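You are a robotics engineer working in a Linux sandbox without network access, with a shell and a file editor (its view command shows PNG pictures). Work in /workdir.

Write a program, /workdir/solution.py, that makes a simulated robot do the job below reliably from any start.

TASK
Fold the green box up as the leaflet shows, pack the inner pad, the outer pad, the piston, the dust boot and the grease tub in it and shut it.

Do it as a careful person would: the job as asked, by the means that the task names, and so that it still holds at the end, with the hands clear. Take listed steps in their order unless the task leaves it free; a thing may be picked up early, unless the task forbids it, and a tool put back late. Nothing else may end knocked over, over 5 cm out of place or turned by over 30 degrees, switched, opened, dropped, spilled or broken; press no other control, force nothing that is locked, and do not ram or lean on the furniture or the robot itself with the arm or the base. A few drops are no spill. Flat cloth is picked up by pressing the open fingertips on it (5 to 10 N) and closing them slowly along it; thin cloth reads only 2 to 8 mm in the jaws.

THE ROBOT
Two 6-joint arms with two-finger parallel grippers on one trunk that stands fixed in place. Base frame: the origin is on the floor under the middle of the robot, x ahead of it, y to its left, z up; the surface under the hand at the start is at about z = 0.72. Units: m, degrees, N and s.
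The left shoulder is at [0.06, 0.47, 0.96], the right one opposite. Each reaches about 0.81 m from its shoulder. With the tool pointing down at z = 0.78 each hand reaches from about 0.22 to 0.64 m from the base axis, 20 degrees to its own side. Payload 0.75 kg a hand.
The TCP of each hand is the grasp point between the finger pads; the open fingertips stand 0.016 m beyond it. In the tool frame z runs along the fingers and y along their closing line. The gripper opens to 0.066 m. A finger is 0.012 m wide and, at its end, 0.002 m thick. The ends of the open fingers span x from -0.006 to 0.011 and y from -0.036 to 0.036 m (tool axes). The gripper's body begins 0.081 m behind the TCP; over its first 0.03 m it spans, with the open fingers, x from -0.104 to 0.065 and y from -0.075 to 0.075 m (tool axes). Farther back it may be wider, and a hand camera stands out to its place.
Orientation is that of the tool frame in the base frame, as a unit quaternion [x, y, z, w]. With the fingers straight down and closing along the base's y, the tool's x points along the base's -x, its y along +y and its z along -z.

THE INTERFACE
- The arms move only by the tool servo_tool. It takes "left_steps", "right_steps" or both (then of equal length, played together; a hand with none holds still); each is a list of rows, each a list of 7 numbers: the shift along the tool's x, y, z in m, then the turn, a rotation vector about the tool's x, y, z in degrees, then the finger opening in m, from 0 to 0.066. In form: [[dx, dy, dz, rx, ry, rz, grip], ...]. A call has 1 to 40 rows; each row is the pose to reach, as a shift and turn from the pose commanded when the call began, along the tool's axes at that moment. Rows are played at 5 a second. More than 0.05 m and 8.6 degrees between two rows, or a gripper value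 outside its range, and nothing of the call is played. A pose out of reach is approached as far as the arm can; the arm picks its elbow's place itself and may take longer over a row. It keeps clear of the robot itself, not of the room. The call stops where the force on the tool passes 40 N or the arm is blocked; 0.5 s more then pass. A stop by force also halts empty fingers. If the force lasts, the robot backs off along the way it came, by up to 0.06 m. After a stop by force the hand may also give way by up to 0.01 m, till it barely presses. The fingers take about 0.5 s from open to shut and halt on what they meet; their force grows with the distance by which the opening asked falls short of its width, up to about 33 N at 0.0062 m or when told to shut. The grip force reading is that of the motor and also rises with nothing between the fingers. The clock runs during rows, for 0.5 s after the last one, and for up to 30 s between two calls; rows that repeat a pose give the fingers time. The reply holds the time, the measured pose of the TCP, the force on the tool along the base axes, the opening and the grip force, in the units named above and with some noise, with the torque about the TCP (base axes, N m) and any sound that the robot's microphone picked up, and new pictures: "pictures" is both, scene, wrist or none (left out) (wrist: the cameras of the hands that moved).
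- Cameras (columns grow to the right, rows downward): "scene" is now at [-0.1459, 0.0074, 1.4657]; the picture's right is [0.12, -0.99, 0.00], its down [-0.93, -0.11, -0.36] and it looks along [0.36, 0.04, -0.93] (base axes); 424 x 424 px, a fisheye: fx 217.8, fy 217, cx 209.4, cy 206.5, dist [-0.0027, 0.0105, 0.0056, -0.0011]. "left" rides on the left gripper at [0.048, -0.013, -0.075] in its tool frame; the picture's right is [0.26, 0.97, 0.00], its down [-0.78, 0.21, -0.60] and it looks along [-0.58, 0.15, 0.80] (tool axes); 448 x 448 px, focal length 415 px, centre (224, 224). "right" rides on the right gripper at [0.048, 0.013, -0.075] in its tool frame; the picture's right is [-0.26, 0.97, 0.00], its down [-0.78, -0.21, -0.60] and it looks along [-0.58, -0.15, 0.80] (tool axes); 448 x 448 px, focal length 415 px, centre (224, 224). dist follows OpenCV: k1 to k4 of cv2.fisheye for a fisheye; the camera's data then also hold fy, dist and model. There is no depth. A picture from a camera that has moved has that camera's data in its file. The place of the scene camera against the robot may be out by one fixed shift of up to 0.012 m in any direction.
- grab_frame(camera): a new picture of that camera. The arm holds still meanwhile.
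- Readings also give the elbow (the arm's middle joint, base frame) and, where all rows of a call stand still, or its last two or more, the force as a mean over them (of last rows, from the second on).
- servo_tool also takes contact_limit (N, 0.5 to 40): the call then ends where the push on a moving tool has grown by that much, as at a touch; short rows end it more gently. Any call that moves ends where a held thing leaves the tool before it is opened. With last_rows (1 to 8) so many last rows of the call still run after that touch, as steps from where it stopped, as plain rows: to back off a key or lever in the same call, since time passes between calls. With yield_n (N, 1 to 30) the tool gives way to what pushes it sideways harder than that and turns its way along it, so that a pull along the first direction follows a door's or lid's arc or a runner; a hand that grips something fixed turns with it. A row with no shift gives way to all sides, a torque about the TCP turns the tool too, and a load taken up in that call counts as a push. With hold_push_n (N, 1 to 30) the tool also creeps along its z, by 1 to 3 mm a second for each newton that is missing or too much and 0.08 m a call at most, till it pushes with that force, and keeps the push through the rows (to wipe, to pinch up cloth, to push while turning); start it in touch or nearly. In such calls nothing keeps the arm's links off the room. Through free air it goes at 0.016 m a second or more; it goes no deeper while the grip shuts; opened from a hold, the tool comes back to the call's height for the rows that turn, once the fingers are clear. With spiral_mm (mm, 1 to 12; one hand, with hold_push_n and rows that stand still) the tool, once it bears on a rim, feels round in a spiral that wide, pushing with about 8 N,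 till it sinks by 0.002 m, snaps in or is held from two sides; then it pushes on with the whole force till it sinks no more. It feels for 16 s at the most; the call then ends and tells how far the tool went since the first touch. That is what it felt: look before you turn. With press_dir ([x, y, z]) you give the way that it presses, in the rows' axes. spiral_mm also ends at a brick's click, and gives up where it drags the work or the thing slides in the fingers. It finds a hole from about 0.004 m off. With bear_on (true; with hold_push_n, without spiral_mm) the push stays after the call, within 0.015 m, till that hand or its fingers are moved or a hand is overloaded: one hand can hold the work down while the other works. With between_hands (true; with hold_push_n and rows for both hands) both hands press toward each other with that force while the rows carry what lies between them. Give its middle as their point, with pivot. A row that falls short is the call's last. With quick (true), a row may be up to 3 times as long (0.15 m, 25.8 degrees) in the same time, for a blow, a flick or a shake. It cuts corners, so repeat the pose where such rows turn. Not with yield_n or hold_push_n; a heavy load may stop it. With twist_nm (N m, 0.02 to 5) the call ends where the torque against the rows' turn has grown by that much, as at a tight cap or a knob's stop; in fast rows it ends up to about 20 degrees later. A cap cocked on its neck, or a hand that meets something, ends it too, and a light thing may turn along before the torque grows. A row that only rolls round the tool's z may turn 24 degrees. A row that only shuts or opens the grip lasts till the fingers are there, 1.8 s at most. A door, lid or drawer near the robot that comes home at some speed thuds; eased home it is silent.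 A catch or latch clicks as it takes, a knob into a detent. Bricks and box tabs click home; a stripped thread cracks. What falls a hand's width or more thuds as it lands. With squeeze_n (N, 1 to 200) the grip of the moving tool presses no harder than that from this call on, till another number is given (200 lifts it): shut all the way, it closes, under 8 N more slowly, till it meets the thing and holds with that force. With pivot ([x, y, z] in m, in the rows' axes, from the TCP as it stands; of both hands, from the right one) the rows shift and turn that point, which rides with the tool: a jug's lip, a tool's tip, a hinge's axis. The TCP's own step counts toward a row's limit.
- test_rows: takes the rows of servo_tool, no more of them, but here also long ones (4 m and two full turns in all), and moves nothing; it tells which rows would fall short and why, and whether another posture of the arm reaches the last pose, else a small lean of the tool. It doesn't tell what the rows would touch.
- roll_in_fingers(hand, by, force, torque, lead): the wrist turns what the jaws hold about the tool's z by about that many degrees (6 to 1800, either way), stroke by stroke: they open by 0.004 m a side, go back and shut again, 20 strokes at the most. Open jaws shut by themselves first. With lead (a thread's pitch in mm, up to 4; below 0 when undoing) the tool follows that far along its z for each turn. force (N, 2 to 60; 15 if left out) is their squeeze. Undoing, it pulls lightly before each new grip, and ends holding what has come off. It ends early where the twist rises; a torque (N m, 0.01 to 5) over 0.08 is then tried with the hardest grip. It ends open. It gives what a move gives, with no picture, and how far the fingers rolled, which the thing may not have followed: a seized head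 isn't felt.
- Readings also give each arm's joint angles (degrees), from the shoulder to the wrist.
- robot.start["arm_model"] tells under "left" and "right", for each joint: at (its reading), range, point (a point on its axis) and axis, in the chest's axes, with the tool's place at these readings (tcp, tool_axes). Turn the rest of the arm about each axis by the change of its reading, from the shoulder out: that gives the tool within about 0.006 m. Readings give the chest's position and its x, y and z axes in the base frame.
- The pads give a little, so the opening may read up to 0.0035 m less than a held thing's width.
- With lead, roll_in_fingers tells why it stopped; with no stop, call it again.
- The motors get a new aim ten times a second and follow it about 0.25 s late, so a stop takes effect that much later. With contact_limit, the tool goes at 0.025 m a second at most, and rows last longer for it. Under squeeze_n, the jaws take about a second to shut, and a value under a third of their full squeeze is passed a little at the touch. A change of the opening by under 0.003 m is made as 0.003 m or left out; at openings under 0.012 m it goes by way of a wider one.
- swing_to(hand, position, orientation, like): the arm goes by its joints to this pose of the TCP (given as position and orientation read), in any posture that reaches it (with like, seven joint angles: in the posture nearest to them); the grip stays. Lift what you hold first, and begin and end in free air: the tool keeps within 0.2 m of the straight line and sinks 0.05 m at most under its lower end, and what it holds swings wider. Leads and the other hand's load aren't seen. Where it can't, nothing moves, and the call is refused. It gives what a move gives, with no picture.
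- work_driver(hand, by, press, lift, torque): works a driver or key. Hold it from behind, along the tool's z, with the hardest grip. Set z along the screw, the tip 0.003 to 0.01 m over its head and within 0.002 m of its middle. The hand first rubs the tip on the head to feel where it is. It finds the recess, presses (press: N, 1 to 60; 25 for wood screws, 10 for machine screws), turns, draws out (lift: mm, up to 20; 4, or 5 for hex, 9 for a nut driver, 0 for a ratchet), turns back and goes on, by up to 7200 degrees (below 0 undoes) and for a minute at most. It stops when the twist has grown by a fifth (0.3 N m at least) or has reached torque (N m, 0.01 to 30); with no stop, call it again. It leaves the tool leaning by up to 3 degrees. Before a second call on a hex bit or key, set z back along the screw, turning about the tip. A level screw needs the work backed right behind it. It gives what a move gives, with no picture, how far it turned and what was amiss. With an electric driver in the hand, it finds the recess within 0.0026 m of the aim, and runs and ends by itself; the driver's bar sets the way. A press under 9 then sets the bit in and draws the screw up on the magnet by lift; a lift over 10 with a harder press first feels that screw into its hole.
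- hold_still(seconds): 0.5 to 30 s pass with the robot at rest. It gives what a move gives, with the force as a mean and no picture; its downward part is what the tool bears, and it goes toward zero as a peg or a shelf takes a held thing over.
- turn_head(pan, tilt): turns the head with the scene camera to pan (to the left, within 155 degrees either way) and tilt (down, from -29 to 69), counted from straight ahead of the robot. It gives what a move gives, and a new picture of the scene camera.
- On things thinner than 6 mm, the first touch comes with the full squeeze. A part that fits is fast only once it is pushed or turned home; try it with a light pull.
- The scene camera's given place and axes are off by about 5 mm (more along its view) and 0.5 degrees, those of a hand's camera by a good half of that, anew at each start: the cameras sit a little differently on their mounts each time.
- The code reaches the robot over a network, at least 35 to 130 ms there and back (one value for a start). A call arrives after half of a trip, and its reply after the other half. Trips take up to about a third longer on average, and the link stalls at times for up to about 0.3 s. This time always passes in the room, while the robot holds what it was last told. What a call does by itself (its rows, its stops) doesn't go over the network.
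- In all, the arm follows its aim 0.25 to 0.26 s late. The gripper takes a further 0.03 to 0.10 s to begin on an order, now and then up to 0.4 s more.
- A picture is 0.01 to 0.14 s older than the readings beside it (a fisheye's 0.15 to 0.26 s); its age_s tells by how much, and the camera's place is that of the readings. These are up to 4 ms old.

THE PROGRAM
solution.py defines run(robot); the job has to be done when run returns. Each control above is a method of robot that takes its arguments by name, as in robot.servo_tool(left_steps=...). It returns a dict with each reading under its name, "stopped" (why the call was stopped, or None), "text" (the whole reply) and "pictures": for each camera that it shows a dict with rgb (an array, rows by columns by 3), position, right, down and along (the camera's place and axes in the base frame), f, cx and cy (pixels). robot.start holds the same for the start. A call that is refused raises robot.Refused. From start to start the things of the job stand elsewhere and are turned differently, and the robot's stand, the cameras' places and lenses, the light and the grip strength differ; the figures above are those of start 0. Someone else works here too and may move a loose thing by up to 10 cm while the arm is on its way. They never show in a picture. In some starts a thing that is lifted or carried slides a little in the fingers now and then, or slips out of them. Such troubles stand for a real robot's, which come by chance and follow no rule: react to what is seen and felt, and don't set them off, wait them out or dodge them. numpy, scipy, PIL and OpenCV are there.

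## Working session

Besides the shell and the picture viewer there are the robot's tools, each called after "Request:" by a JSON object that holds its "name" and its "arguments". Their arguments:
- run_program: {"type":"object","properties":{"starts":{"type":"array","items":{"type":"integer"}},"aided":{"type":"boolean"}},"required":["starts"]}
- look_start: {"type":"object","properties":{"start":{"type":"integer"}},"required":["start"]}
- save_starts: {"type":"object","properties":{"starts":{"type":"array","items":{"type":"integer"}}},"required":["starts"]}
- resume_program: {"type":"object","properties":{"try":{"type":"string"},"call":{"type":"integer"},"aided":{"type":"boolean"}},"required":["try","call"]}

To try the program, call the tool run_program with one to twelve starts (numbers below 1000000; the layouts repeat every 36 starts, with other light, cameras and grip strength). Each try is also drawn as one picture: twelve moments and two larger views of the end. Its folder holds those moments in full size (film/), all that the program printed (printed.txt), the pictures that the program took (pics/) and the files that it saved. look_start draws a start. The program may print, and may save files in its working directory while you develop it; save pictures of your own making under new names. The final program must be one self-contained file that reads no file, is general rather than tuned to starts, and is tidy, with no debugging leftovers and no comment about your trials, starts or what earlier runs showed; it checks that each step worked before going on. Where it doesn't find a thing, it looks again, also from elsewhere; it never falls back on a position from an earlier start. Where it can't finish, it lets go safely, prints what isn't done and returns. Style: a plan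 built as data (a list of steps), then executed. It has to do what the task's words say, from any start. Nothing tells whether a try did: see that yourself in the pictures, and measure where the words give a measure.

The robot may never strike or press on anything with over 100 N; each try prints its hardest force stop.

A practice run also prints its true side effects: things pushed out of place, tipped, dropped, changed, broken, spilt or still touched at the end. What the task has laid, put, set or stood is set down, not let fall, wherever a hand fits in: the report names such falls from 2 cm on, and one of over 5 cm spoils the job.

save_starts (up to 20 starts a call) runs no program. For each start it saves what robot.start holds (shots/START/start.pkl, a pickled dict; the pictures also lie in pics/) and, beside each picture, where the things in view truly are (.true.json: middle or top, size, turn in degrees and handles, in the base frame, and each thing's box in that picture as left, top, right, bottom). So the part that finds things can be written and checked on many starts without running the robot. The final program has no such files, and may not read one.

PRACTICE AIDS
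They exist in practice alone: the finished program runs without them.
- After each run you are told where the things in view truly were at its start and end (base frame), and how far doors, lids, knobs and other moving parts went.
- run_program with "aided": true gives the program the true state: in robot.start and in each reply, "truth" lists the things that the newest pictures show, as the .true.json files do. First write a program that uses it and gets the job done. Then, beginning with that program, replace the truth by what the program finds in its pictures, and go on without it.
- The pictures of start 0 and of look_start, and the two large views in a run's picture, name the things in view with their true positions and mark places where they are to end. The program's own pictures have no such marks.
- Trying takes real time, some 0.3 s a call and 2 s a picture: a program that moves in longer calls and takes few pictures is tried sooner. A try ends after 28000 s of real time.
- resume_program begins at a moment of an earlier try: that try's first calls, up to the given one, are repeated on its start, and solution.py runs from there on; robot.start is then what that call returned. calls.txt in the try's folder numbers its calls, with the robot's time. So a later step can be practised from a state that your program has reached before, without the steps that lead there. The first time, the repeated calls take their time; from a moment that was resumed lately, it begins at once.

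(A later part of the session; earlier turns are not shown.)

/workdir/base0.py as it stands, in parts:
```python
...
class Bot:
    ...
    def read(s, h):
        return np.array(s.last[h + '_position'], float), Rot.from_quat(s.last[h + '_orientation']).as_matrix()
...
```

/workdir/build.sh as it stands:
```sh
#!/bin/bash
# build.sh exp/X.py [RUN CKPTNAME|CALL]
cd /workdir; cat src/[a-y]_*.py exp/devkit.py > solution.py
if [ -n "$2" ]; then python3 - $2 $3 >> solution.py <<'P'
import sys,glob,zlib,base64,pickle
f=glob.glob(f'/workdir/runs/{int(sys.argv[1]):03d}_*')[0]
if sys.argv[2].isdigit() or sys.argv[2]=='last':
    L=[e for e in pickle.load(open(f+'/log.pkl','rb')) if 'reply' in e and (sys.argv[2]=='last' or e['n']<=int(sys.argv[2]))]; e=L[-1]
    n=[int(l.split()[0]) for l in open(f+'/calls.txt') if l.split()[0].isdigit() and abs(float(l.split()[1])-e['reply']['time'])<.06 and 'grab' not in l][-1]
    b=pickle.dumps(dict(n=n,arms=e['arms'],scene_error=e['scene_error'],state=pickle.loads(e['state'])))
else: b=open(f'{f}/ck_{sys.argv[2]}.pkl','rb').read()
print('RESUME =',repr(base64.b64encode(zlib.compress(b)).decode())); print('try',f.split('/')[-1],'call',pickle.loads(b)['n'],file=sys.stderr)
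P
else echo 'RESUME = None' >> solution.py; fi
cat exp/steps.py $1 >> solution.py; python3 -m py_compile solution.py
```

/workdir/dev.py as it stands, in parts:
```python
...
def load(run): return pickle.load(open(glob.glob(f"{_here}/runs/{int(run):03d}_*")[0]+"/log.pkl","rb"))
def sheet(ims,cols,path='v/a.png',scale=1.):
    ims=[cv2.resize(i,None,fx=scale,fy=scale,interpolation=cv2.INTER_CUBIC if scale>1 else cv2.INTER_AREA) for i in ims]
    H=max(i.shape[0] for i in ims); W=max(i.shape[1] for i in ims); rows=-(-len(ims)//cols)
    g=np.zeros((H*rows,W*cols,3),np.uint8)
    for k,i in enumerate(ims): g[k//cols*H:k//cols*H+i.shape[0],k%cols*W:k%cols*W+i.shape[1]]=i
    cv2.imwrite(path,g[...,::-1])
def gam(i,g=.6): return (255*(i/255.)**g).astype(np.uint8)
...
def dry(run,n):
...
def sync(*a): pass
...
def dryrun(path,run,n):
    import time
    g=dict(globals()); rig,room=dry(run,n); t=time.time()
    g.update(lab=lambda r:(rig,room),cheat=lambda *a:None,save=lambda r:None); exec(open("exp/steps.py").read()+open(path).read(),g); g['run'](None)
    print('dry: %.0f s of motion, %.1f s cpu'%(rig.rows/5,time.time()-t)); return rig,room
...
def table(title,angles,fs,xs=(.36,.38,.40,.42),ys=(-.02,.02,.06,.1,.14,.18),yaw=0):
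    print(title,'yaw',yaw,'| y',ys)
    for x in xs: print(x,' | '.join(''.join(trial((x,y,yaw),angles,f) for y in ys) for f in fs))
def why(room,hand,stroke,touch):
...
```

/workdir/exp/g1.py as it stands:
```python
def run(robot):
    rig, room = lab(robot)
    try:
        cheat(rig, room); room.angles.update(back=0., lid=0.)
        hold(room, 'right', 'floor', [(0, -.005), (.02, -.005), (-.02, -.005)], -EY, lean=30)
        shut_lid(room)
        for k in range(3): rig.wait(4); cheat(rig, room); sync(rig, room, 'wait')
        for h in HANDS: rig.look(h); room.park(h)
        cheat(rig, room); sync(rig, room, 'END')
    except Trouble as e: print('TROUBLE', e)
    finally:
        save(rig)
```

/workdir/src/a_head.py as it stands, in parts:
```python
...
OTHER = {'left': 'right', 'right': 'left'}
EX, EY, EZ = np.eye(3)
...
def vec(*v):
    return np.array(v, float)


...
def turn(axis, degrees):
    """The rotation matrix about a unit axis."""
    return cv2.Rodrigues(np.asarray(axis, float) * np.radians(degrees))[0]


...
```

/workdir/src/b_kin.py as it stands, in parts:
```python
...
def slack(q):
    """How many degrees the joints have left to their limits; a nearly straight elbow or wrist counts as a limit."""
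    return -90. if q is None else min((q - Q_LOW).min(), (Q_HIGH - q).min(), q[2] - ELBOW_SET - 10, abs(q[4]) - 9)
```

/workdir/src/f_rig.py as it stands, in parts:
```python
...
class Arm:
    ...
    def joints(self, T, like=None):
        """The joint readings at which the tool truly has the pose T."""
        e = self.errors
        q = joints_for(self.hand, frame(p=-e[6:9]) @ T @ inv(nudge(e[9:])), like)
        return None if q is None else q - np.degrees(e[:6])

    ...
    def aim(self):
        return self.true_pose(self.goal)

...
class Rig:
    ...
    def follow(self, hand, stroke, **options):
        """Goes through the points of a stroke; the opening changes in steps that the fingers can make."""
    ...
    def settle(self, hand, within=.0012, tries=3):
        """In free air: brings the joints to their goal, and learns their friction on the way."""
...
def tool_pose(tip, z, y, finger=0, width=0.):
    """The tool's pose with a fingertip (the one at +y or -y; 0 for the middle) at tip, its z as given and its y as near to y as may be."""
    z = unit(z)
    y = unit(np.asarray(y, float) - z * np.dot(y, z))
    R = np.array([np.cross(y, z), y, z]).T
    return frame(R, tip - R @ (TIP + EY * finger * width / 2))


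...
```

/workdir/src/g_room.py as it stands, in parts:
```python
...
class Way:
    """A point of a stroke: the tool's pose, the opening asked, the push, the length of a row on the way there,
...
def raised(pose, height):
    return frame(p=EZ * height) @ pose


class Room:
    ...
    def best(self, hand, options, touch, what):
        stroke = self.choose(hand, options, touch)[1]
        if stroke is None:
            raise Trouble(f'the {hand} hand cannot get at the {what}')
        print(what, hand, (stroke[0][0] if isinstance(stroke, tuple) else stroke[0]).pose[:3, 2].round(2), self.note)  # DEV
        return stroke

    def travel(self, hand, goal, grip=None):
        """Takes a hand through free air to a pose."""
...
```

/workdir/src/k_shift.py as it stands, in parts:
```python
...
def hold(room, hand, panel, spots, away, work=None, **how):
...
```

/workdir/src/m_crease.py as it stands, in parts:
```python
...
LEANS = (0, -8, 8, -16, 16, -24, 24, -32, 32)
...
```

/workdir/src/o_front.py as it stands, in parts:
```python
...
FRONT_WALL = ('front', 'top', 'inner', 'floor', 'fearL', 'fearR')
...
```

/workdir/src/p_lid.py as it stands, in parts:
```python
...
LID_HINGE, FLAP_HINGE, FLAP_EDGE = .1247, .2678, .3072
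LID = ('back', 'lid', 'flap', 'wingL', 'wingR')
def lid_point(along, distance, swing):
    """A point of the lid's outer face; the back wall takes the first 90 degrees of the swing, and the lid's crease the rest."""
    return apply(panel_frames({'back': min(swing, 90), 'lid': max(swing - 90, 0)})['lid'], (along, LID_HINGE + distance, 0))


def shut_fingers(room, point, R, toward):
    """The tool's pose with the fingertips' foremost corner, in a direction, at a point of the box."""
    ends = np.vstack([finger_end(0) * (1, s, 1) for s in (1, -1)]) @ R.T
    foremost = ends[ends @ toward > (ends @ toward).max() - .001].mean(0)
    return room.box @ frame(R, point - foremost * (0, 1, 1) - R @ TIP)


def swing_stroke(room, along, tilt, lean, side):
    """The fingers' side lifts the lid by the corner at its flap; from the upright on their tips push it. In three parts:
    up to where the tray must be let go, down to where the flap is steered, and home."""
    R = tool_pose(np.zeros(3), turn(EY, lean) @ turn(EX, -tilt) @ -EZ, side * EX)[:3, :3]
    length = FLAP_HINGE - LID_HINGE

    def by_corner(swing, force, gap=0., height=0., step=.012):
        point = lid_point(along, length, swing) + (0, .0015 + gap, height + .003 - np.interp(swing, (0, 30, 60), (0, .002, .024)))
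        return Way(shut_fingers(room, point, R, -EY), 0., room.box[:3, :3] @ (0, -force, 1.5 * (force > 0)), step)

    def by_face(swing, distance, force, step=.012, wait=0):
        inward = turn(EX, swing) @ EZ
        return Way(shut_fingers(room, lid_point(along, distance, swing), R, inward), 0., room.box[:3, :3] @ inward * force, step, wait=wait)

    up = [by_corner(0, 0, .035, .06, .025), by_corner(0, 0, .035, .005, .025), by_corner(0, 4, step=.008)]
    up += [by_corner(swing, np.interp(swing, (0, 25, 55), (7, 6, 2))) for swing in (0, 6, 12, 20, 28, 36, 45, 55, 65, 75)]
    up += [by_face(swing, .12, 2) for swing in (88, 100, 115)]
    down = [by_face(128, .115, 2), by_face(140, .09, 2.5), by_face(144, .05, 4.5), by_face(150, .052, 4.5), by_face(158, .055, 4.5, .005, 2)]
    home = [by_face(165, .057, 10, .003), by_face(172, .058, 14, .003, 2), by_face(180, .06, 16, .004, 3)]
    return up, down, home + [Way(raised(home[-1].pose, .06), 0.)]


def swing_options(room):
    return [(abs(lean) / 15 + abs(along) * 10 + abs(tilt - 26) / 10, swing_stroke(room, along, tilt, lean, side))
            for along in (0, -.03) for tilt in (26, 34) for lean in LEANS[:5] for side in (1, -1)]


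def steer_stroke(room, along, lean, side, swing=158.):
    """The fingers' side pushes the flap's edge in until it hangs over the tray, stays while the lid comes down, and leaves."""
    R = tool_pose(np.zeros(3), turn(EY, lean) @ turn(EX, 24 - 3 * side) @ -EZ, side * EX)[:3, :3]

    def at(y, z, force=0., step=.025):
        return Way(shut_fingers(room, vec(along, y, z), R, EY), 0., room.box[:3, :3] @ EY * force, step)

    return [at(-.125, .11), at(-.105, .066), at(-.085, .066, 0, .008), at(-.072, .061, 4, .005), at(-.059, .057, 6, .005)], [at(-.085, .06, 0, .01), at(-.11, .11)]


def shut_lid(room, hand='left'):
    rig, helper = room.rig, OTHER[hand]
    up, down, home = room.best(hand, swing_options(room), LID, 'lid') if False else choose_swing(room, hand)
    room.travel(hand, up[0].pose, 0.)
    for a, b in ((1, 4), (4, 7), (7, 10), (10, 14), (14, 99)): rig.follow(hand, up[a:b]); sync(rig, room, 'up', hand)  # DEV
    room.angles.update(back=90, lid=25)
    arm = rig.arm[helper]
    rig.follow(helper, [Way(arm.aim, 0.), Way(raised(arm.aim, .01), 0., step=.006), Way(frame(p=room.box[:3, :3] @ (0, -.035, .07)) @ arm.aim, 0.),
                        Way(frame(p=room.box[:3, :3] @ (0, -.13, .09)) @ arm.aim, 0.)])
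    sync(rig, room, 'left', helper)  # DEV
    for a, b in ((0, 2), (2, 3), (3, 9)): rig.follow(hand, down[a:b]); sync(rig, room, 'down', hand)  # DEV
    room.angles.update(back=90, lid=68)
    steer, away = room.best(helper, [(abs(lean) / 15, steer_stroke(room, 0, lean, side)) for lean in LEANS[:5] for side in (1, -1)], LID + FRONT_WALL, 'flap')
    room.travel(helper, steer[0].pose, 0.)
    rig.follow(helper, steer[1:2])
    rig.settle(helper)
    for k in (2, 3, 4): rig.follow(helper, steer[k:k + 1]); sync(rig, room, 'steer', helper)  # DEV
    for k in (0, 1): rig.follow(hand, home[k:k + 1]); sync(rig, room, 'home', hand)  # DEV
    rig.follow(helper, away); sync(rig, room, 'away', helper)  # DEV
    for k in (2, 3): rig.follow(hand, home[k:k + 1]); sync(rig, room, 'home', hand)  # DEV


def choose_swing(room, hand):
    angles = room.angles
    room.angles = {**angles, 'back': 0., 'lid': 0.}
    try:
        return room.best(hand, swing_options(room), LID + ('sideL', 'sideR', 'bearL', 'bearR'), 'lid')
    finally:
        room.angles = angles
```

```bash
cd /workdir; cat > /tmp/t3.py <<'E'
import sys; sys.path.insert(0,'/workdir')
from dev import *
rig,room=dry(60,600); room.angles.update(back=0.,lid=0.)
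hold(room, 'right', 'floor', [(0, -.005), (.02, -.005), (-.02, -.005)], -EY, lean=30)
for tilt in (20,26,34):
  for lean in (0,-8,8):
    for side in (1,-1):
        up,down,home=swing_stroke(room,0,tilt,lean,side)
        print(tilt,lean,side,why(room,'left',up,LID),'|',why(room,'left',down+home,LID)[:50])
E
python3 /tmp/t3.py
```

```text
floor right [ 0.02  0.39 -0.92] cost 0.25 slack 20 gap 13 q [42. 33. 95. 27. 37. 27.]
20 0 1 slack 20@15 [ 51.  50.  45.  16.  70. -46.]  | slack 9@7 [ 52.  61.  43.  17.  61. -47.] other -2
20 0 -1 slack 22@15 [ 51.  48.  48.  16.  68. 133.]  | slack 10@7 [ 52.  60.  47.  17.  59. 132.] other -
20 -8 1 slack 14@2 [ 30.  35. 110.  41.  23. -97.]  | slack 14@7 [ 55.  56.  54.  10.  50. -43.] other -
20 -8 -1 slack 13@2 [ 30.  35. 111.  42.  22.  81.]  | slack 15@7 [ 54.  55.  57.  11.  48. 137.] other -
20 8 1 slack 8@15 [ 49.  58.  29.  22.  83. -47.]  | slack -90@0 None other -23@7
20 8 -1 slack 14@15 [ 49.  55.  35.  22.  80. 131.]  | slack -2@0 [ 50.  65.  19.  21.  86. 135.] other -
26 0 1 slack 24@15 [ 50.  46.  55.  22.  61. -51.]  | slack 13@7 [ 51.  57.  53.  24.  52. -54.] other -
26 0 -1 slack 24@2 [ 25.  38. 107.  49.  33.  72.]  | slack 14@7 [ 51.  56.  56.  24.  50. 125.] other -
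26 -8 1 slack 15@2 [  28.   36.  112.   59.   24. -116.]  | slack 17@7 [ 53.  53.  62.  18.  41. -49.] other -
26 -8 -1 slack 15@2 [ 27.  36. 113.  61.  24.  61.]  | slack 18@7 [ 53.  52.  64.  19.  40. 130.] other -
26 8 1 slack 19@15 [ 48.  51.  44.  27.  72. -53.]  | slack 7@7 [ 49.  63.  42.  28.  63. -56.] other -1
26 8 -1 slack 20@15 [ 47.  50.  47.  27.  70. 126.]  | slack 9@7 [ 49.  61.  45.  29.  61. 122.] other -1
34 0 1 slack 28@2 [  22.   39.  108.   63.   37. -123.]  | slack 16@7 [ 49.  54.  62.  37.  43. -66.] other -
34 0 -1 slack 27@2 [ 22.  40. 108.  64.  36.  55.]  | slack 17@7 [ 49.  53.  65.  38.  41. 112.] other -
34 -8 1 slack 21@2 [  24.   37.  113.   77.   30. -136.]  | slack 19@7 [ 51.  51.  69.  34.  33. -64.] other -
34 -8 -1 slack 20@2 [ 23.  38. 114.  79.  29.  42.]  | slack 20@7 [ 51.  50.  71.  35.  31. 115.] other -
34 8 1 slack 24@15 [ 46.  46.  57.  36.  61. -63.]  | slack 12@7 [ 47.  58.  54.  39.  53. -68.] other -
34 8 -1 slack 25@15 [ 46.  45.  59.  36.  60. 116.]  | slack 13@7 [ 47.  57.  57.  40.  52. 111.] other -
```

```bash
cd /workdir; python3 - <<'E'
s=open('/workdir/src/p_lid.py').read()
s=s[:s.index('\n\ndef choose_swing')]
s=s.replace('''    up, down, home = room.best(hand, swing_options(room), LID, 'lid') if False else choose_swing(room, hand)
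''','''    swings = swing_options(room, hand)
    up = room.best(hand, [(cost, parts[0]) for cost, parts in swings], LID, 'lid')
    down, home = next(parts[1:] for _, parts in swings if parts[0] is up)
''')
s=s.replace('''def swing_options(room):
    return [(abs(lean) / 15 + abs(along) * 10 + abs(tilt - 26) / 10, swing_stroke(room, along, tilt, lean, side))
            for along in (0, -.03) for tilt in (26, 34) for lean in LEANS[:5] for side in (1, -1)]
''','''def swing_options(room, hand):
    options = [(abs(lean) / 15 + abs(along) * 10 + abs(tilt - 26) / 10, swing_stroke(room, along, tilt, lean, side))
               for along in (0, -.03) for tilt in (26, 34) for lean in LEANS[:5] for side in (1, -1)]
    return [(cost, parts) for cost, parts in options if min(slack(room.rig.arm[hand].joints(way.pose)) for way in parts[1] + parts[2]) > 8]
''')
open('/workdir/src/p_lid.py','w').write(s)
E
python3 -c "
from dev import *
dryrun('exp/g1.py',60,600)"; ./build.sh exp/g1.py 60 last
```

```text
floor right [ 0.02  0.39 -0.92] cost 0.25 slack 20 gap 13 q [42. 33. 95. 27. 37. 27.]
lid left [-0.03 -0.44 -0.9 ] cost 0.05 slack 24 gap 22 q [ 21.  28. 110.  42.  40.  76.]
flap right [ 0.03  0.45 -0.89] cost 0.06 slack 22 gap 31 q [ 26.  18. 116.  39.  38. -88.]
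dry: 64 s of motion, 0.3 s cputry 060_start34 call 440
```

Request:
{"name": "resume_program", "arguments": {"try": "060_start34", "call": 440, "aided": true}}

```text
start 34: the program ran to its end; ended at 979 s after 37 calls; force stops 0; side effects: none; picture: runs/061_start34/film.png
truly, at the start (base frame, m): green box middle [0.419, 0.02, 0.721], turned -4.0 degrees; inner pad middle [0.285, -0.14, 0.728], turned -55.0 degrees; green box inside top [0.419, 0.022, 0.723], turned -4.0 degrees; outer pad middle [0.587, -0.21, 0.728], turned -152.0 degrees; piston middle [0.32, -0.273, 0.733], turned 165.0 degrees; dust boot middle [0.4, -0.21, 0.728], turned -4.0 degrees; grease tub middle [0.615, -0.116, 0.732], turned -122.0 degrees; green box back wall middle [0.426, 0.12, 0.721], turned to -0.0 degrees (shut 90.0, open 0.0); green box left side middle [0.293, 0.028, 0.721], turned to 0.0 degrees (shut 90.0, open 0.0); green box front wall middle [0.412, -0.081, 0.721], turned to -0.0 degrees (shut 90.0, open 0.0); green box right side middle [0.544, 0.011, 0.721], turned to 0.0 degrees (shut 90.0, open 0.0); green box left back ear middle [0.3, 0.128, 0.721], turned to 0.0 degrees (shut 90.0, open 0.0); green box right back ear middle [0.551, 0.111, 0.721], turned to 0.0 degrees (shut 90.0, open 0.0); green box wall top middle [0.41, -0.108, 0.721], turned to -0.0 degrees (shut 90.0, open 0.0); green box lid middle [0.432, 0.216, 0.721], turned to 0.0 degrees (shut 90.0, open 0.0); green box left front ear middle [0.286, -0.074, 0.721], turned to -0.0 degrees (shut 90.0, open 0.0)
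truly, at the end (base frame, m): green box middle [0.406, -0.09, 0.721], turned -3.0 degrees; inner pad middle [0.284, -0.191, 0.728], turned -42.0 degrees; green box inside top [0.406, -0.088, 0.723], turned -3.0 degrees; outer pad middle [0.587, -0.21, 0.728], turned -152.0 degrees; piston middle [0.32, -0.273, 0.733], turned 165.0 degrees; dust boot middle [0.402, -0.211, 0.728], turned -6.0 degrees; grease tub middle [0.615, -0.116, 0.732], turned -122.0 degrees; new thermostat middle [0.368, -0.543, 0.745], turned -90.0 degrees; coolant outlet middle [0.283, -0.373, 0.749], turned -90.0 degrees; rusty thermostat middle [0.498, -0.543, 0.745], turned -90.0 degrees; scrap tray middle [0.378, -0.693, 0.735], turned -90.0 degrees; green box lid flap middle [0.417, 0.124, 0.855], turned to 62.4 degrees (shut 90.0, open 0.0); green box wall top middle [0.402, -0.163, 0.77], turned to 79.9 degrees (shut 90.0, open 0.0); green box inner wall middle [0.402, -0.159, 0.747], turned to 99.1 degrees (shut 90.0, open 0.0)
truly, parts that move: green box back wall turns from 90 (shut) to 0 (open) degrees: -0 at the start, -0.1 to 36.9 on the way, 11 at the end; green box left side turns from 90 (shut) to 0 (open) degrees: 0 at the start, 0 to 91.4 on the way, 91.3 at the end; green box front wall turns from 90 (shut) to 0 (open) degrees: -0 at the start, -0 to 89.5 on the way, 89.5 at the end; green box right side turns from 90 (shut) to 0 (open) degrees: 0 at the start, 0 to 91.4 on the way, 91.3 at the end; green box left back ear turns from 90 (shut) to 0 (open) degrees: 0 at the start, 0 to 90.6 on the way, 90.6 at the end; green box right back ear turns from 90 (shut) to 0 (open) degrees: 0 at the start, 0 to 90.1 on the way, 89.7 at the end; green box wall top turns from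 90 (shut) to 0 (open) degrees: -0 at the start, -0 to 79.9 on the way, 79.9 at the end; green box lid turns from 90 (shut) to 0 (open) degrees: 0 at the start, -0.2 to 81.5 on the way, 36.4 at the end
floor right [ 0.02  0.39 -0.92] cost 0.25 slack 20 gap 13 q [42. 33. 95. 27. 37. 27.]
lid left [-0.03 -0.44 -0.9 ] cost 0.05 slack 24 gap 23 q [ 21.  28. 110.  42.  40.  76.]
445 up         tip 4 273 2.0 miss 3.6 0.0 1.0 F -14 13 7 w 0.0 g 16 | back 0.6 bearR 89.8 flap 73.7 front 89.5 inner 99.1 lid 1.0 sideL 91.3 sideR 91.3 top 79.9 | 406 -81 721 y-3 t0
446 up         tip 4 254 72.0 miss 3.8 -7.9 6.9 F -3 3 -9 w 0.0 g 16 | back 14.9 flap 63.6 lid 12.3 | 406 -81 721 y-3 t0
447 up         tip 3 215 133.3 miss 3.3 -3.2 9.6 F -2 3 -7 w 0.0 g 17 | back 35.8 lid 13.0 | 406 -81 721 y-3 t0
448 up         tip 0 86 170.6 miss 0.2 -2.2 3.1 F -14 14 -1 w 0.0 g 16 | back 36.9 lid 64.9 | 406 -81 721 y-3 t0
449 up         tip -1 30 160.6 miss -0.7 -1.8 3.5 F -16 17 -1 w 0.0 g 16 | back 32.2 flap 69.8 lid 80.8 | 406 -81 721 y-3 t0
450 left       tip 0 -132 93.1 miss 0.3 2.8 0.1 F 11 7 -7 w 0.0 g 17 | back 30.6 lid 81.5 wingL 92.8 wingR 89.6 | 406 -81 721 y-3 t0
451 down       tip -4 11 106.2 miss -3.6 -2.1 -0.5 F 4 -5 5 w 0.0 g 17 | back 11.1 lid 38.0 | 406 -85 721 y-3 t0
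452 down       tip -3 39 78.7 miss -2.8 -2.1 0.4 F 17 -18 -5 w 0.0 g 17 | lid 36.6 | 406 -85 721 y-3 t0
453 down       tip -2 25 67.5 miss -2.1 -1.4 -4.2 F -16 17 2 w 0.0 g 16 |  | 406 -85 721 y-3 t0
flap right [ 0.03  0.45 -0.89] cost 0.06 slack 22 gap 30 q [ 26.  18. 116.  39.  38. -88.]
459 steer      tip 0 -90 62.8 miss 0.4 -1.0 -1.0 F -9 -7 4 w 0.0 g 16 |  | 406 -85 721 y-3 t0
460 steer      tip -0 -74 59.9 miss -0.5 2.6 1.2 F -9 -8 5 w 0.0 g 16 |  | 406 -85 721 y-3 t0
461 steer      tip -2 -58 57.1 miss -1.6 5.4 2.3 F -8 -8 5 w 0.0 g 16 |  | 406 -85 721 y-3 t0
462 home       tip -5 20 54.2 miss -5.4 2.8 -13.8 F -17 18 3 w 0.0 g 17 |  | 406 -85 721 y-3 t0
463 home       tip -5 21 39.0 miss -4.7 6.2 -22.4 F -16 18 3 w 0.0 g 16 |  | 406 -85 721 y-3 t0
464 away       tip 1 -115 106.8 miss 1.0 -0.2 -1.0 F 10 7 -8 w 0.0 g 17 |  | 406 -90 721 y-3 t0
465 home       tip -5 22 25.6 miss -5.0 10.0 -27.7 F -16 17 4 w 0.0 g 16 |  | 406 -90 721 y-3 t0
466 home       tip -0 10 118.6 miss -0.3 -1.6 5.3 F -2 3 -8 w 0.0 g 17 |  | 406 -90 721 y-3 t0
468 wait       |  | 406 -90 721 y-3 t0
470 wait       |  | 406 -90 721 y-3 t0
472 wait       |  | 406 -90 721 y-3 t0
477 END        | flap 62.4 | 406 -90 721 y-3 t0
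```

```bash
cd /workdir; python3 - <<'E'
s=open('/workdir/src/p_lid.py').read()
a=s.index('def swing_stroke'); b=s.index('def steer_stroke')
s=s[:a]+'''def lid_finger(room, point, tilt, lean, side, toward, force, step=.012, wait=0):
    R = tool_pose(np.zeros(3), turn(EY, lean) @ turn(EX, -tilt) @ -EZ, side * EX)[:3, :3]
    return Way(shut_fingers(room, point, R, toward), 0., room.box[:3, :3] @ toward * force, step, wait=wait)


def lid_lift_stroke(room, along, lean, side, goal=56):
    """The fingers' side bears on the corner between lid and flap and takes it up by friction, so that it stays off the table."""
    def at(swing, force, shift=(0, 0, 0), step=.012):
        return lid_finger(room, lid_point(along, FLAP_HINGE - LID_HINGE, swing) + (0, .0015, .001) + shift, 28, lean, side, -EY, force, step)

    stroke = [at(0, 0, (0, .035, .06), .025), at(0, 0, (0, .035, .005), .025), at(0, 4, step=.008)]
    stroke += [at(swing, np.interp(swing, (0, 20, 45), (7, 5.5, 3))) for swing in np.linspace(0, goal, 9)]
    return stroke + [at(swing, 1, step=.02) for swing in (42, 30)] + [at(18, 0, (0, .01, 0)), at(18, 0, (0, .04, 0), .025)]


def swing_stroke(room, along, lean, side):
    """The fingers get under the lid and take it over, always drawing it outward a little, so that the back wall stands up first.
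    In three parts: up to where the tray must be let go, down to where the flap is steered, and home."""
    def at(swing, distance, force, step=.012, wait=0, shift=(0, 0, 0)):
        tilt = np.interp(swing, (55, 110), (50, 28))
        return lid_finger(room, lid_point(along, distance, swing) + shift, tilt, lean, side, turn(EX, max(swing, 60)) @ EZ, force, step, wait)

    up = [at(9, .125, 0, .025, shift=(0, .065, .03)), at(9, .125, 0, .025, shift=(0, .05, 0))]
    up += [at(swing, np.interp(swing, (9, 55, 90), (.124, .118, .124)), np.interp(swing, (20, 60), (0, 1.5))) for swing in (9, 20, 30, 40, 50, 60, 70, 80, 90)]
    up += [at(100, .126, 2, wait=5), at(115, .128, 2)]
    down = [at(128, .11, 2), at(135, .08, 3), at(140, .05, 4.5), at(150, .052, 4.5), at(158, .055, 4.5, .005, 2)]
    home = [at(165, .057, 10, .003), at(172, .058, 14, .003, 2), at(180, .06, 16, .004, 3)]
    return up, down, home + [Way(raised(home[-1].pose, .06), 0.)]


def lid_options(stroke_of, room):
    return [(abs(lean) / 15 + abs(along) * 10, stroke_of(room, along, lean, side)) for along in (0, -.03) for lean in LEANS[:5] for side in (1, -1)]


'''+s[b:]
s=s.replace('''    swings = swing_options(room, hand)
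''','''    lift = room.best(hand, lid_options(lid_lift_stroke, room), LID, 'lid')
    room.travel(hand, lift[0].pose, 0.)
    for a, b in ((1, 8), (8, 12), (12, 99)): rig.follow(hand, lift[a:b]); sync(rig, room, 'lift', hand)  # DEV
    room.angles.update(back=16, lid=3)
    swings = [(cost, parts) for cost, parts in lid_options(swing_stroke, room) if min(slack(rig.arm[hand].joints(way.pose)) for way in parts[1] + parts[2]) > 8]
''')
s=s.replace("for a, b in ((1, 4), (4, 7), (7, 10), (10, 14), (14, 99)):","for a, b in ((1, 5), (5, 8), (8, 11), (11, 12), (12, 99)):")
open('/workdir/src/p_lid.py','w').write(s)
E
python3 -c "
from dev import *
dryrun('exp/g1.py',60,600)"; ./build.sh exp/g1.py 60 last
```

```text
floor right [ 0.02  0.39 -0.92] cost 0.25 slack 20 gap 13 q [42. 33. 95. 27. 37. 27.]
lid left [-0.03 -0.47 -0.88] cost 0.05 slack 25 gap 44 q [ 20.  28. 111.  46.  40.  72.]
lid left [-0.04 -0.76 -0.64] cost 0.02 slack 26 gap 16 q [  9.  36. 114.  74.  53.  37.]
flap right [ 0.03  0.45 -0.89] cost 0.06 slack 22 gap 34 q [ 26.  18. 116.  39.  38. -88.]
dry: 74 s of motion, 0.4 s cputry 060_start34 call 440
```

Request:
{"name": "resume_program", "arguments": {"try": "060_start34", "call": 440, "aided": true}}

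```text
start 34: the program ran to its end; ended at 989 s after 41 calls; force stops 0; side effects: none; picture: runs/062_start34/film.png
truly, at the start (base frame, m): green box middle [0.419, 0.02, 0.721], turned -4.0 degrees; inner pad middle [0.285, -0.14, 0.728], turned -55.0 degrees; green box inside top [0.419, 0.022, 0.723], turned -4.0 degrees; outer pad middle [0.587, -0.21, 0.728], turned -152.0 degrees; piston middle [0.32, -0.273, 0.733], turned 165.0 degrees; dust boot middle [0.4, -0.21, 0.728], turned -4.0 degrees; grease tub middle [0.615, -0.116, 0.732], turned -122.0 degrees; green box back wall middle [0.426, 0.12, 0.721], turned to -0.0 degrees (shut 90.0, open 0.0); green box left side middle [0.293, 0.028, 0.721], turned to 0.0 degrees (shut 90.0, open 0.0); green box front wall middle [0.412, -0.081, 0.721], turned to -0.0 degrees (shut 90.0, open 0.0); green box right side middle [0.544, 0.011, 0.721], turned to 0.0 degrees (shut 90.0, open 0.0); green box left back ear middle [0.3, 0.128, 0.721], turned to 0.0 degrees (shut 90.0, open 0.0); green box right back ear middle [0.551, 0.111, 0.721], turned to 0.0 degrees (shut 90.0, open 0.0); green box wall top middle [0.41, -0.108, 0.721], turned to -0.0 degrees (shut 90.0, open 0.0); green box lid middle [0.432, 0.216, 0.721], turned to 0.0 degrees (shut 90.0, open 0.0); green box left front ear middle [0.286, -0.074, 0.721], turned to -0.0 degrees (shut 90.0, open 0.0)
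truly, at the end (base frame, m): green box middle [0.425, -0.175, 0.721], turned -10.0 degrees; inner pad middle [0.279, -0.197, 0.728], turned -52.0 degrees; green box inside top [0.425, -0.174, 0.723], turned -10.0 degrees; outer pad middle [0.587, -0.21, 0.728], turned -152.0 degrees; piston middle [0.32, -0.273, 0.733], turned 165.0 degrees; dust boot middle [0.396, -0.271, 0.728], turned -11.0 degrees; grease tub middle [0.615, -0.116, 0.732], turned -122.0 degrees; new thermostat middle [0.368, -0.543, 0.745], turned -90.0 degrees; coolant outlet middle [0.283, -0.373, 0.749], turned -90.0 degrees; rusty thermostat middle [0.498, -0.543, 0.745], turned -90.0 degrees; green box wall top middle [0.412, -0.248, 0.77], turned to 79.9 degrees (shut 90.0, open 0.0); green box inner wall middle [0.413, -0.244, 0.747], turned to 99.1 degrees (shut 90.0, open 0.0); scrap tray middle [0.378, -0.693, 0.735], turned -90.0 degrees; green box left side middle [0.326, -0.157, 0.746], turned to 91.3 degrees (shut 90.0, open 0.0); green box right side middle [0.524, -0.194, 0.746], turned to 91.3 degrees (shut 90.0, open 0.0)
truly, parts that move: green box back wall turns from 90 (shut) to 0 (open) degrees: -0 at the start, -0 to 90.5 on the way, 40 at the end; green box left side turns from 90 (shut) to 0 (open) degrees: 0 at the start, 0 to 91.3 on the way, 91.3 at the end; green box front wall turns from 90 (shut) to 0 (open) degrees: -0 at the start, -0 to 89.5 on the way, 89.5 at the end; green box right side turns from 90 (shut) to 0 (open) degrees: 0 at the start, 0 to 91.3 on the way, 91.3 at the end; green box left back ear turns from 90 (shut) to 0 (open) degrees: 0 at the start, 0 to 90.6 on the way, 90.5 at the end; green box right back ear turns from 90 (shut) to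 0 (open) degrees: 0 at the start, 0 to 90 on the way, 89.9 at the end; green box wall top turns from 90 (shut) to 0 (open) degrees: -0 at the start, -0 to 79.9 on the way, 79.9 at the end; green box lid turns from 90 (shut) to 0 (open) degrees: 0 at the start, 0 to 24.3 on the way, 7.5 at the end
.3 sideR 91.3 top 79.9 | 406 -81 721 y-3 t0
446 lift       tip 3 188 160.7 miss 3.0 -2.5 2.6 F -12 11 0 w 0.0 g 17 | back 40.7 flap 80.5 lid 14.1 | 406 -81 721 y-3 t0
447 lift       tip 3 304 61.0 miss 2.8 -0.7 2.9 F 12 -4 -8 w 0.0 g 17 | back 13.0 bearL 90.6 flap 63.5 | 406 -81 721 y-3 t0
lid left [-0.04 -0.76 -0.64] cost 0.02 slack 26 gap 16 q [  9.  36. 114.  74.  53.  37.]
449 up         tip 4 225 86.1 miss 4.0 -1.8 4.7 F -3 1 -8 w 0.0 g 17 | back 29.7 lid 5.8 | 406 -81 721 y-3 t0
450 up         tip 2 163 147.8 miss 2.2 -1.5 5.8 F -1 3 -8 w 0.0 g 17 | back 54.5 lid 10.2 | 406 -81 721 y-3 t0
451 up         tip -0 81 172.7 miss -0.1 -1.0 1.7 F -13 12 0 w 0.0 g 16 | back 83.3 | 406 -81 721 y-3 t0
452 up         tip -0 59 173.9 miss -0.2 -1.3 2.3 F -14 14 -0 w 0.0 g 16 | back 90.4 | 406 -81 721 y-3 t0
453 up         tip 1 27 166.0 miss 0.7 -0.4 1.8 F -16 18 -3 w 0.0 g 16 | lid 24.3 | 406 -81 721 y-3 t0
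454 left       tip 2 -134 90.9 miss 1.7 1.1 -2.1 F 11 7 -6 w 0.0 g 16 | back 68.6 lid 11.7 wingL 92.8 wingR 89.6 | 418 -123 750 y-12 t22
455 down       tip -0 25 103.3 miss -0.3 0.2 -1.9 F 4 -3 5 w 0.0 g 17 | back 62.9 lid 8.6 | 426 -146 750 y-16 t22
456 down       tip -2 41 80.0 miss -2.1 -2.3 -0.9 F 18 -17 -5 w 0.0 g 16 | lid 9.9 | 425 -146 740 y-15 t14
457 down       tip -2 25 66.9 miss -2.0 -0.7 -4.9 F -10 13 2 w 0.0 g 16 | back 67.2 lid 11.3 | 426 -165 732 y-13 t8
flap right [ 0.03  0.45 -0.89] cost 0.06 slack 22 gap 35 q [ 26.  18. 116.  39.  38. -88.]
463 steer      tip 2 -89 62.3 miss 2.1 -0.0 -1.5 F -9 -7 4 w 0.0 g 16 | back 65.9 | 426 -171 732 y-12 t8
464 steer      tip -1 -74 59.3 miss -0.9 2.6 0.5 F -8 -7 5 w 0.0 g 16 |  | 426 -171 732 y-12 t8
465 steer      tip -2 -59 56.1 miss -1.6 4.8 1.3 F -9 -8 5 w 0.0 g 16 |  | 426 -171 732 y-12 t8
466 home       tip -5 22 52.4 miss -5.0 4.7 -15.8 F -16 19 3 w 0.0 g 16 | back 70.8 | 426 -175 725 y-11 t3
467 home       tip -5 23 40.2 miss -5.3 7.9 -21.3 F -13 16 5 w 0.0 g 17 | back 73.2 lid 11.8 | 425 -176 721 y-11 t0
468 away       tip -0 -114 106.1 miss -0.4 0.1 -1.7 F 11 8 -8 w 0.0 g 16 |  | 425 -176 722 y-11 t0
469 home       tip -6 24 24.9 miss -5.6 12.3 -28.6 F -13 15 6 w 0.0 g 16 | back 72.7 | 425 -176 722 y-11 t0
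470 home       tip -0 9 115.4 miss -0.4 -2.7 1.9 F -2 2 -8 w 0.0 g 16 | back 60.7 flap 49.2 lid 10.8 | 426 -175 743 y-12 t16
472 wait       |  | 426 -175 743 y-11 t16
474 wait       |  | 426 -175 743 y-11 t16
476 wait       |  | 426 -175 743 y-11 t16
481 END        |  | 425 -175 721 y-10 t0
```

```bash
cd /workdir; python3 - <<'E'
s=open('/workdir/src/p_lid.py').read()
a=s.index('def shut_lid')
s=s[:a]+'''def ridge_stroke(room, along, lean, side):
    """Shut fingers press the front wall down, and lean out of the flap's way."""
    def at(shift, force=(0, 0, 0), step=.025):
        way = lid_finger(room, vec(along, -.0735, .052) + shift, -45, lean, side, -EZ, 0, step)
        way.force = room.box[:3, :3] @ force
        return way

    return [at((0, -.03, .06)), at((0, 0, .008))], [at((0, 0, 0), step=.004), at((0, 0, 0), (0, 0, -18)), at((0, 0, 0), (0, 5, -18))], [at((0, 0, 0)), at((0, -.035, .015), step=.012)]


def shut_lid(room, hand='left'):
    rig, helper = room.rig, OTHER[hand]
    toward, press, leave = room.best(helper, lid_options(ridge_stroke, room), FRONT_WALL, 'front wall')
    room.travel(helper, toward[0].pose, 0.)
    rig.follow(helper, toward[1:])
    rig.settle(helper)
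    rig.follow(helper, press); sync(rig, room, 'ridge', helper)  # DEV
    lift = room.best(hand, lid_options(lid_lift_stroke, room), LID, 'lid')
    room.travel(hand, lift[0].pose, 0.)
    for a, b in ((1, 8), (8, 12), (12, 99)): rig.follow(hand, lift[a:b]); sync(rig, room, 'lift', hand)  # DEV
    room.angles.update(back=16, lid=3)
    swings = [(cost, parts) for cost, parts in lid_options(swing_stroke, room) if min(slack(rig.arm[hand].joints(way.pose)) for way in sum(parts, [])) > 8]
    up = room.best(hand, [(cost, parts[0]) for cost, parts in swings], LID, 'lid')
    down, home = next(parts[1:] for _, parts in swings if parts[0] is up)
    room.travel(hand, up[0].pose, 0.)
    for a, b in ((1, 7), (7, 13), (13, 14), (14, 99)): rig.follow(hand, up[a:b]); sync(rig, room, 'up', hand)  # DEV
    rig.follow(helper, leave); sync(rig, room, 'left', helper)  # DEV
    rig.follow(hand, down); sync(rig, room, 'down', hand)  # DEV
    room.angles.update(back=90, lid=68)
    steer, away = room.best(helper, [(abs(lean) / 15 + abs(side - np.sign(rig.arm[helper].aim[:3, 1] @ room.box[:3, 0])), steer_stroke(room, 0, lean, side)) for lean in LEANS[:5] for side in (1, -1)], LID + FRONT_WALL, 'flap')
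    rig.follow(helper, steer[:1])
    rig.settle(helper)
    for k in (1, 2, 3): rig.follow(helper, steer[k:k + 1]); sync(rig, room, 'steer', helper)  # DEV
    for k in (0, 1): rig.follow(hand, home[k:k + 1]); sync(rig, room, 'home', hand)  # DEV
    rig.follow(helper, away); sync(rig, room, 'away', helper)  # DEV
    for k in (2, 3): rig.follow(hand, home[k:k + 1]); sync(rig, room, 'home', hand)  # DEV
'''
s=s.replace('''    up += [at(100, .126, 2, wait=5), at(115, .128, 2)]
    down = [at(128, .11, 2), at(135, .08, 3), at(140, .05, 4.5), at(150, .052, 4.5), at(158, .055, 4.5, .005, 2)]''','''    up += [at(100, .126, 2, wait=5), at(112, .128, 2), at(122, .09, 3), at(130, .05, 4.5), at(143, .052, 4.5)]
    down = [at(158, .055, 3.5, .005, 2)]''')
s=s.replace("[at(-.125, .11), at(-.105, .066),","[at(-.108, .068),")
open('/workdir/src/p_lid.py','w').write(s)
s=open('/workdir/exp/g1.py').read()
s=s.replace("        hold(room, 'right', 'floor', [(0, -.005), (.02, -.005), (-.02, -.005)], -EY, lean=30)\n","")
open('/workdir/exp/g1.py','w').write(s)
E
python3 -c "
from dev import *
dryrun('exp/g1.py',60,600)"; ./build.sh exp/g1.py 60 last
```

```text
front wall right [ 0.04  0.71 -0.71] cost 0.04 slack 28 gap 61 q [ 23.  21. 120.  71.  41.  60.]
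lid left [-0.03 -0.47 -0.88] cost 0.05 slack 25 gap 44 q [ 20.  28. 111.  46.  40.  72.]
lid left [-0.04 -0.76 -0.64] cost 0.02 slack 22 gap 16 q [  9.  36. 114.  74.  53.  37.]
flap right [ 0.02  0.36 -0.93] cost 0.04 slack 24 gap 36 q [ 31.  25. 112.  31.  34. 102.]
dry: 69 s of motion, 0.4 s cputry 060_start34 call 440
```

Request:
{"name": "resume_program", "arguments": {"try": "060_start34", "call": 440, "aided": true}}

```text
start 34: the program ran to its end; ended at 988 s after 42 calls; force stops 0; side effects: none; picture: runs/063_start34/film.png
truly, at the start (base frame, m): green box middle [0.419, 0.02, 0.721], turned -4.0 degrees; inner pad middle [0.285, -0.14, 0.728], turned -55.0 degrees; green box inside top [0.419, 0.022, 0.723], turned -4.0 degrees; outer pad middle [0.587, -0.21, 0.728], turned -152.0 degrees; piston middle [0.32, -0.273, 0.733], turned 165.0 degrees; dust boot middle [0.4, -0.21, 0.728], turned -4.0 degrees; grease tub middle [0.615, -0.116, 0.732], turned -122.0 degrees; green box back wall middle [0.426, 0.12, 0.721], turned to -0.0 degrees (shut 90.0, open 0.0); green box left side middle [0.293, 0.028, 0.721], turned to 0.0 degrees (shut 90.0, open 0.0); green box front wall middle [0.412, -0.081, 0.721], turned to -0.0 degrees (shut 90.0, open 0.0); green box right side middle [0.544, 0.011, 0.721], turned to 0.0 degrees (shut 90.0, open 0.0); green box left back ear middle [0.3, 0.128, 0.721], turned to 0.0 degrees (shut 90.0, open 0.0); green box right back ear middle [0.551, 0.111, 0.721], turned to 0.0 degrees (shut 90.0, open 0.0); green box wall top middle [0.41, -0.108, 0.721], turned to -0.0 degrees (shut 90.0, open 0.0); green box lid middle [0.432, 0.216, 0.721], turned to 0.0 degrees (shut 90.0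, open 0.0); green box left front ear middle [0.286, -0.074, 0.721], turned to -0.0 degrees (shut 90.0, open 0.0)
truly, at the end (base frame, m): inner pad middle [0.284, -0.191, 0.728], turned -42.0 degrees; green box inside top [0.408, -0.094, 0.723], turned -3.0 degrees; outer pad middle [0.587, -0.21, 0.728], turned -152.0 degrees; piston middle [0.32, -0.273, 0.733], turned 165.0 degrees; dust boot middle [0.402, -0.211, 0.728], turned -6.0 degrees; grease tub middle [0.615, -0.116, 0.732], turned -122.0 degrees; new thermostat middle [0.368, -0.543, 0.745], turned -90.0 degrees; coolant outlet middle [0.283, -0.373, 0.749], turned -90.0 degrees; rusty thermostat middle [0.498, -0.543, 0.745], turned -90.0 degrees; scrap tray middle [0.378, -0.693, 0.735], turned -90.0 degrees; green box wall top middle [0.404, -0.169, 0.77], turned to 80.2 degrees (shut 90.0, open 0.0); green box inner wall middle [0.404, -0.165, 0.747], turned to 98.8 degrees (shut 90.0, open 0.0)
truly, parts that move: green box back wall turns from 90 (shut) to 0 (open) degrees: -0 at the start, -0 to 90.6 on the way, 87.3 at the end; green box left side turns from 90 (shut) to 0 (open) degrees: 0 at the start, 0 to 91.3 on the way, 91.3 at the end; green box front wall turns from 90 (shut) to 0 (open) degrees: -0 at the start, -0 to 90.6 on the way, 89.5 at the end; green box right side turns from 90 (shut) to 0 (open) degrees: 0 at the start, 0 to 91.3 on the way, 91.3 at the end; green box left back ear turns from 90 (shut) to 0 (open) degrees: 0 at the start, 0 to 90.6 on the way, 89.5 at the end; green box right back ear turns from 90 (shut) to 0 (open) degrees: 0 at the start, 0 to 90.4 on the way, 89.6 at the end; green box wall top turns from 90 (shut) to 0 (open) degrees: -0 at the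 start, -0 to 80.2 on the way, 80.2 at the end; green box lid turns from 90 (shut) to 0 (open) degrees: 0 at the start, -0.1 to 94.8 on the way, 92.5 at the end
w 0.0 g 16 | bearL 90.6 bearR 89.8 front 90.6 inner 99.1 sideL 91.3 sideR 91.3 top 80.0 | 406 -81 721 y-3 t0
lid left [-0.03 -0.47 -0.88] cost 0.05 slack 25 gap 44 q [ 20.  28. 111.  46.  40.  72.]
450 lift       tip 1 245 94.6 miss 1.4 -6.4 5.7 F -3 3 -9 w 0.0 g 17 | flap 63.6 lid 12.4 wingL 92.8 wingR 89.7 | 406 -80 721 y-3 t0
451 lift       tip 2 188 160.9 miss 2.3 -2.6 2.8 F -13 10 2 w 0.0 g 16 | flap 82.1 lid 13.5 | 406 -80 721 y-3 t0
452 lift       tip 3 303 61.1 miss 2.7 -1.4 3.1 F 12 -4 -8 w 0.0 g 16 | flap 63.5 lid -0.1 | 406 -80 721 y-3 t0
lid left [-0.04 -0.76 -0.64] cost 0.02 slack 22 gap 16 q [  9.  36. 114.  74.  53.  37.]
454 up         tip 4 187 129.6 miss 4.0 -1.0 4.8 F -2 2 -9 w 0.0 g 16 | lid 10.0 | 407 -80 721 y-3 t0
455 up         tip -1 33 169.1 miss -1.3 -1.3 2.3 F -16 17 -2 w 0.0 g 17 | lid 22.1 | 407 -80 721 y-3 t0
456 up         tip -2 31 128.4 miss -1.8 -3.2 3.7 F 4 -2 8 w 0.0 g 16 | back 90.5 flap 63.0 lid 32.2 | 407 -80 721 y-3 t0
457 up         tip -2 38 80.2 miss -1.7 -2.0 0.2 F -15 16 4 w 0.0 g 16 | lid 53.2 | 407 -79 721 y-3 t0
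458 left       tip 2 -104 70.4 miss 2.1 1.1 -0.0 F 9 5 -9 w 0.0 g 16 | front 89.5 lid 54.6 | 407 -80 721 y-3 t0
459 down       tip 0 25 72.6 miss 0.4 -1.2 0.8 F -14 15 5 w 0.0 g 16 | lid 62.6 | 408 -88 721 y-3 t0
flap right [ 0.02  0.36 -0.93] cost 0.04 slack 24 gap 36 q [ 31.  25. 112.  31.  34. 102.]
464 steer      tip 1 -92 62.3 miss 0.6 -2.5 -2.0 F -12 -11 2 w 0.0 g 16 | flap 68.3 | 408 -89 721 y-3 t0
465 steer      tip -0 -78 57.0 miss -0.2 -1.5 -2.3 F -7 -13 2 w 0.0 g 17 | flap 93.8 lid 61.4 | 408 -89 721 y-3 t0
466 steer      tip -0 -62 54.8 miss -0.3 1.5 -0.5 F -7 -11 2 w 0.0 g 17 | flap 117.8 lid 60.8 | 409 -90 721 y-3 t0
467 home       tip 2 21 72.1 miss 1.7 3.0 3.9 F -17 23 15 w 0.0 g 16 | flap 124.5 lid 62.7 | 409 -92 721 y-3 t0
468 home       tip 4 19 71.2 miss 3.6 3.7 9.6 F -16 25 24 w 0.0 g 16 | bearR 90.4 lid 64.0 | 411 -94 721 y-3 t0
469 away       tip 0 -114 108.1 miss 0.1 0.1 -0.3 F 11 9 -7 w 0.0 g 16 | back 87.9 bearL 89.5 bearR 89.5 flap 85.0 lid 94.8 | 407 -93 721 y-3 t0
470 home       tip 0 14 50.2 miss 0.5 1.4 -3.3 F -14 17 17 w 0.0 g 16 | back 90.6 bearL 90.1 bearR 90.1 flap 88.2 lid 92.1 | 408 -95 721 y-3 t0
471 home       tip -0 10 117.3 miss -0.3 -1.9 3.8 F -2 3 -7 w 0.0 g 16 | back 87.3 bearL 89.5 bearR 89.6 flap 87.1 | 408 -96 721 y-3 t0
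473 wait       |  | 408 -96 721 y-3 t0
475 wait       |  | 408 -96 721 y-3 t0
477 wait       |  | 408 -96 721 y-3 t0
482 END        |
```

```bash
cd /workdir
python3 - <<'E'
import sys; sys.path.insert(0,'/workdir')
from dev import *
L=[e for e in load(63) if 'snap' in e]
sheet([gam(e['pic']['rgb'],.7) for e in L[-4:]],2,scale=1.2)
E
```

```text
(no output)
```

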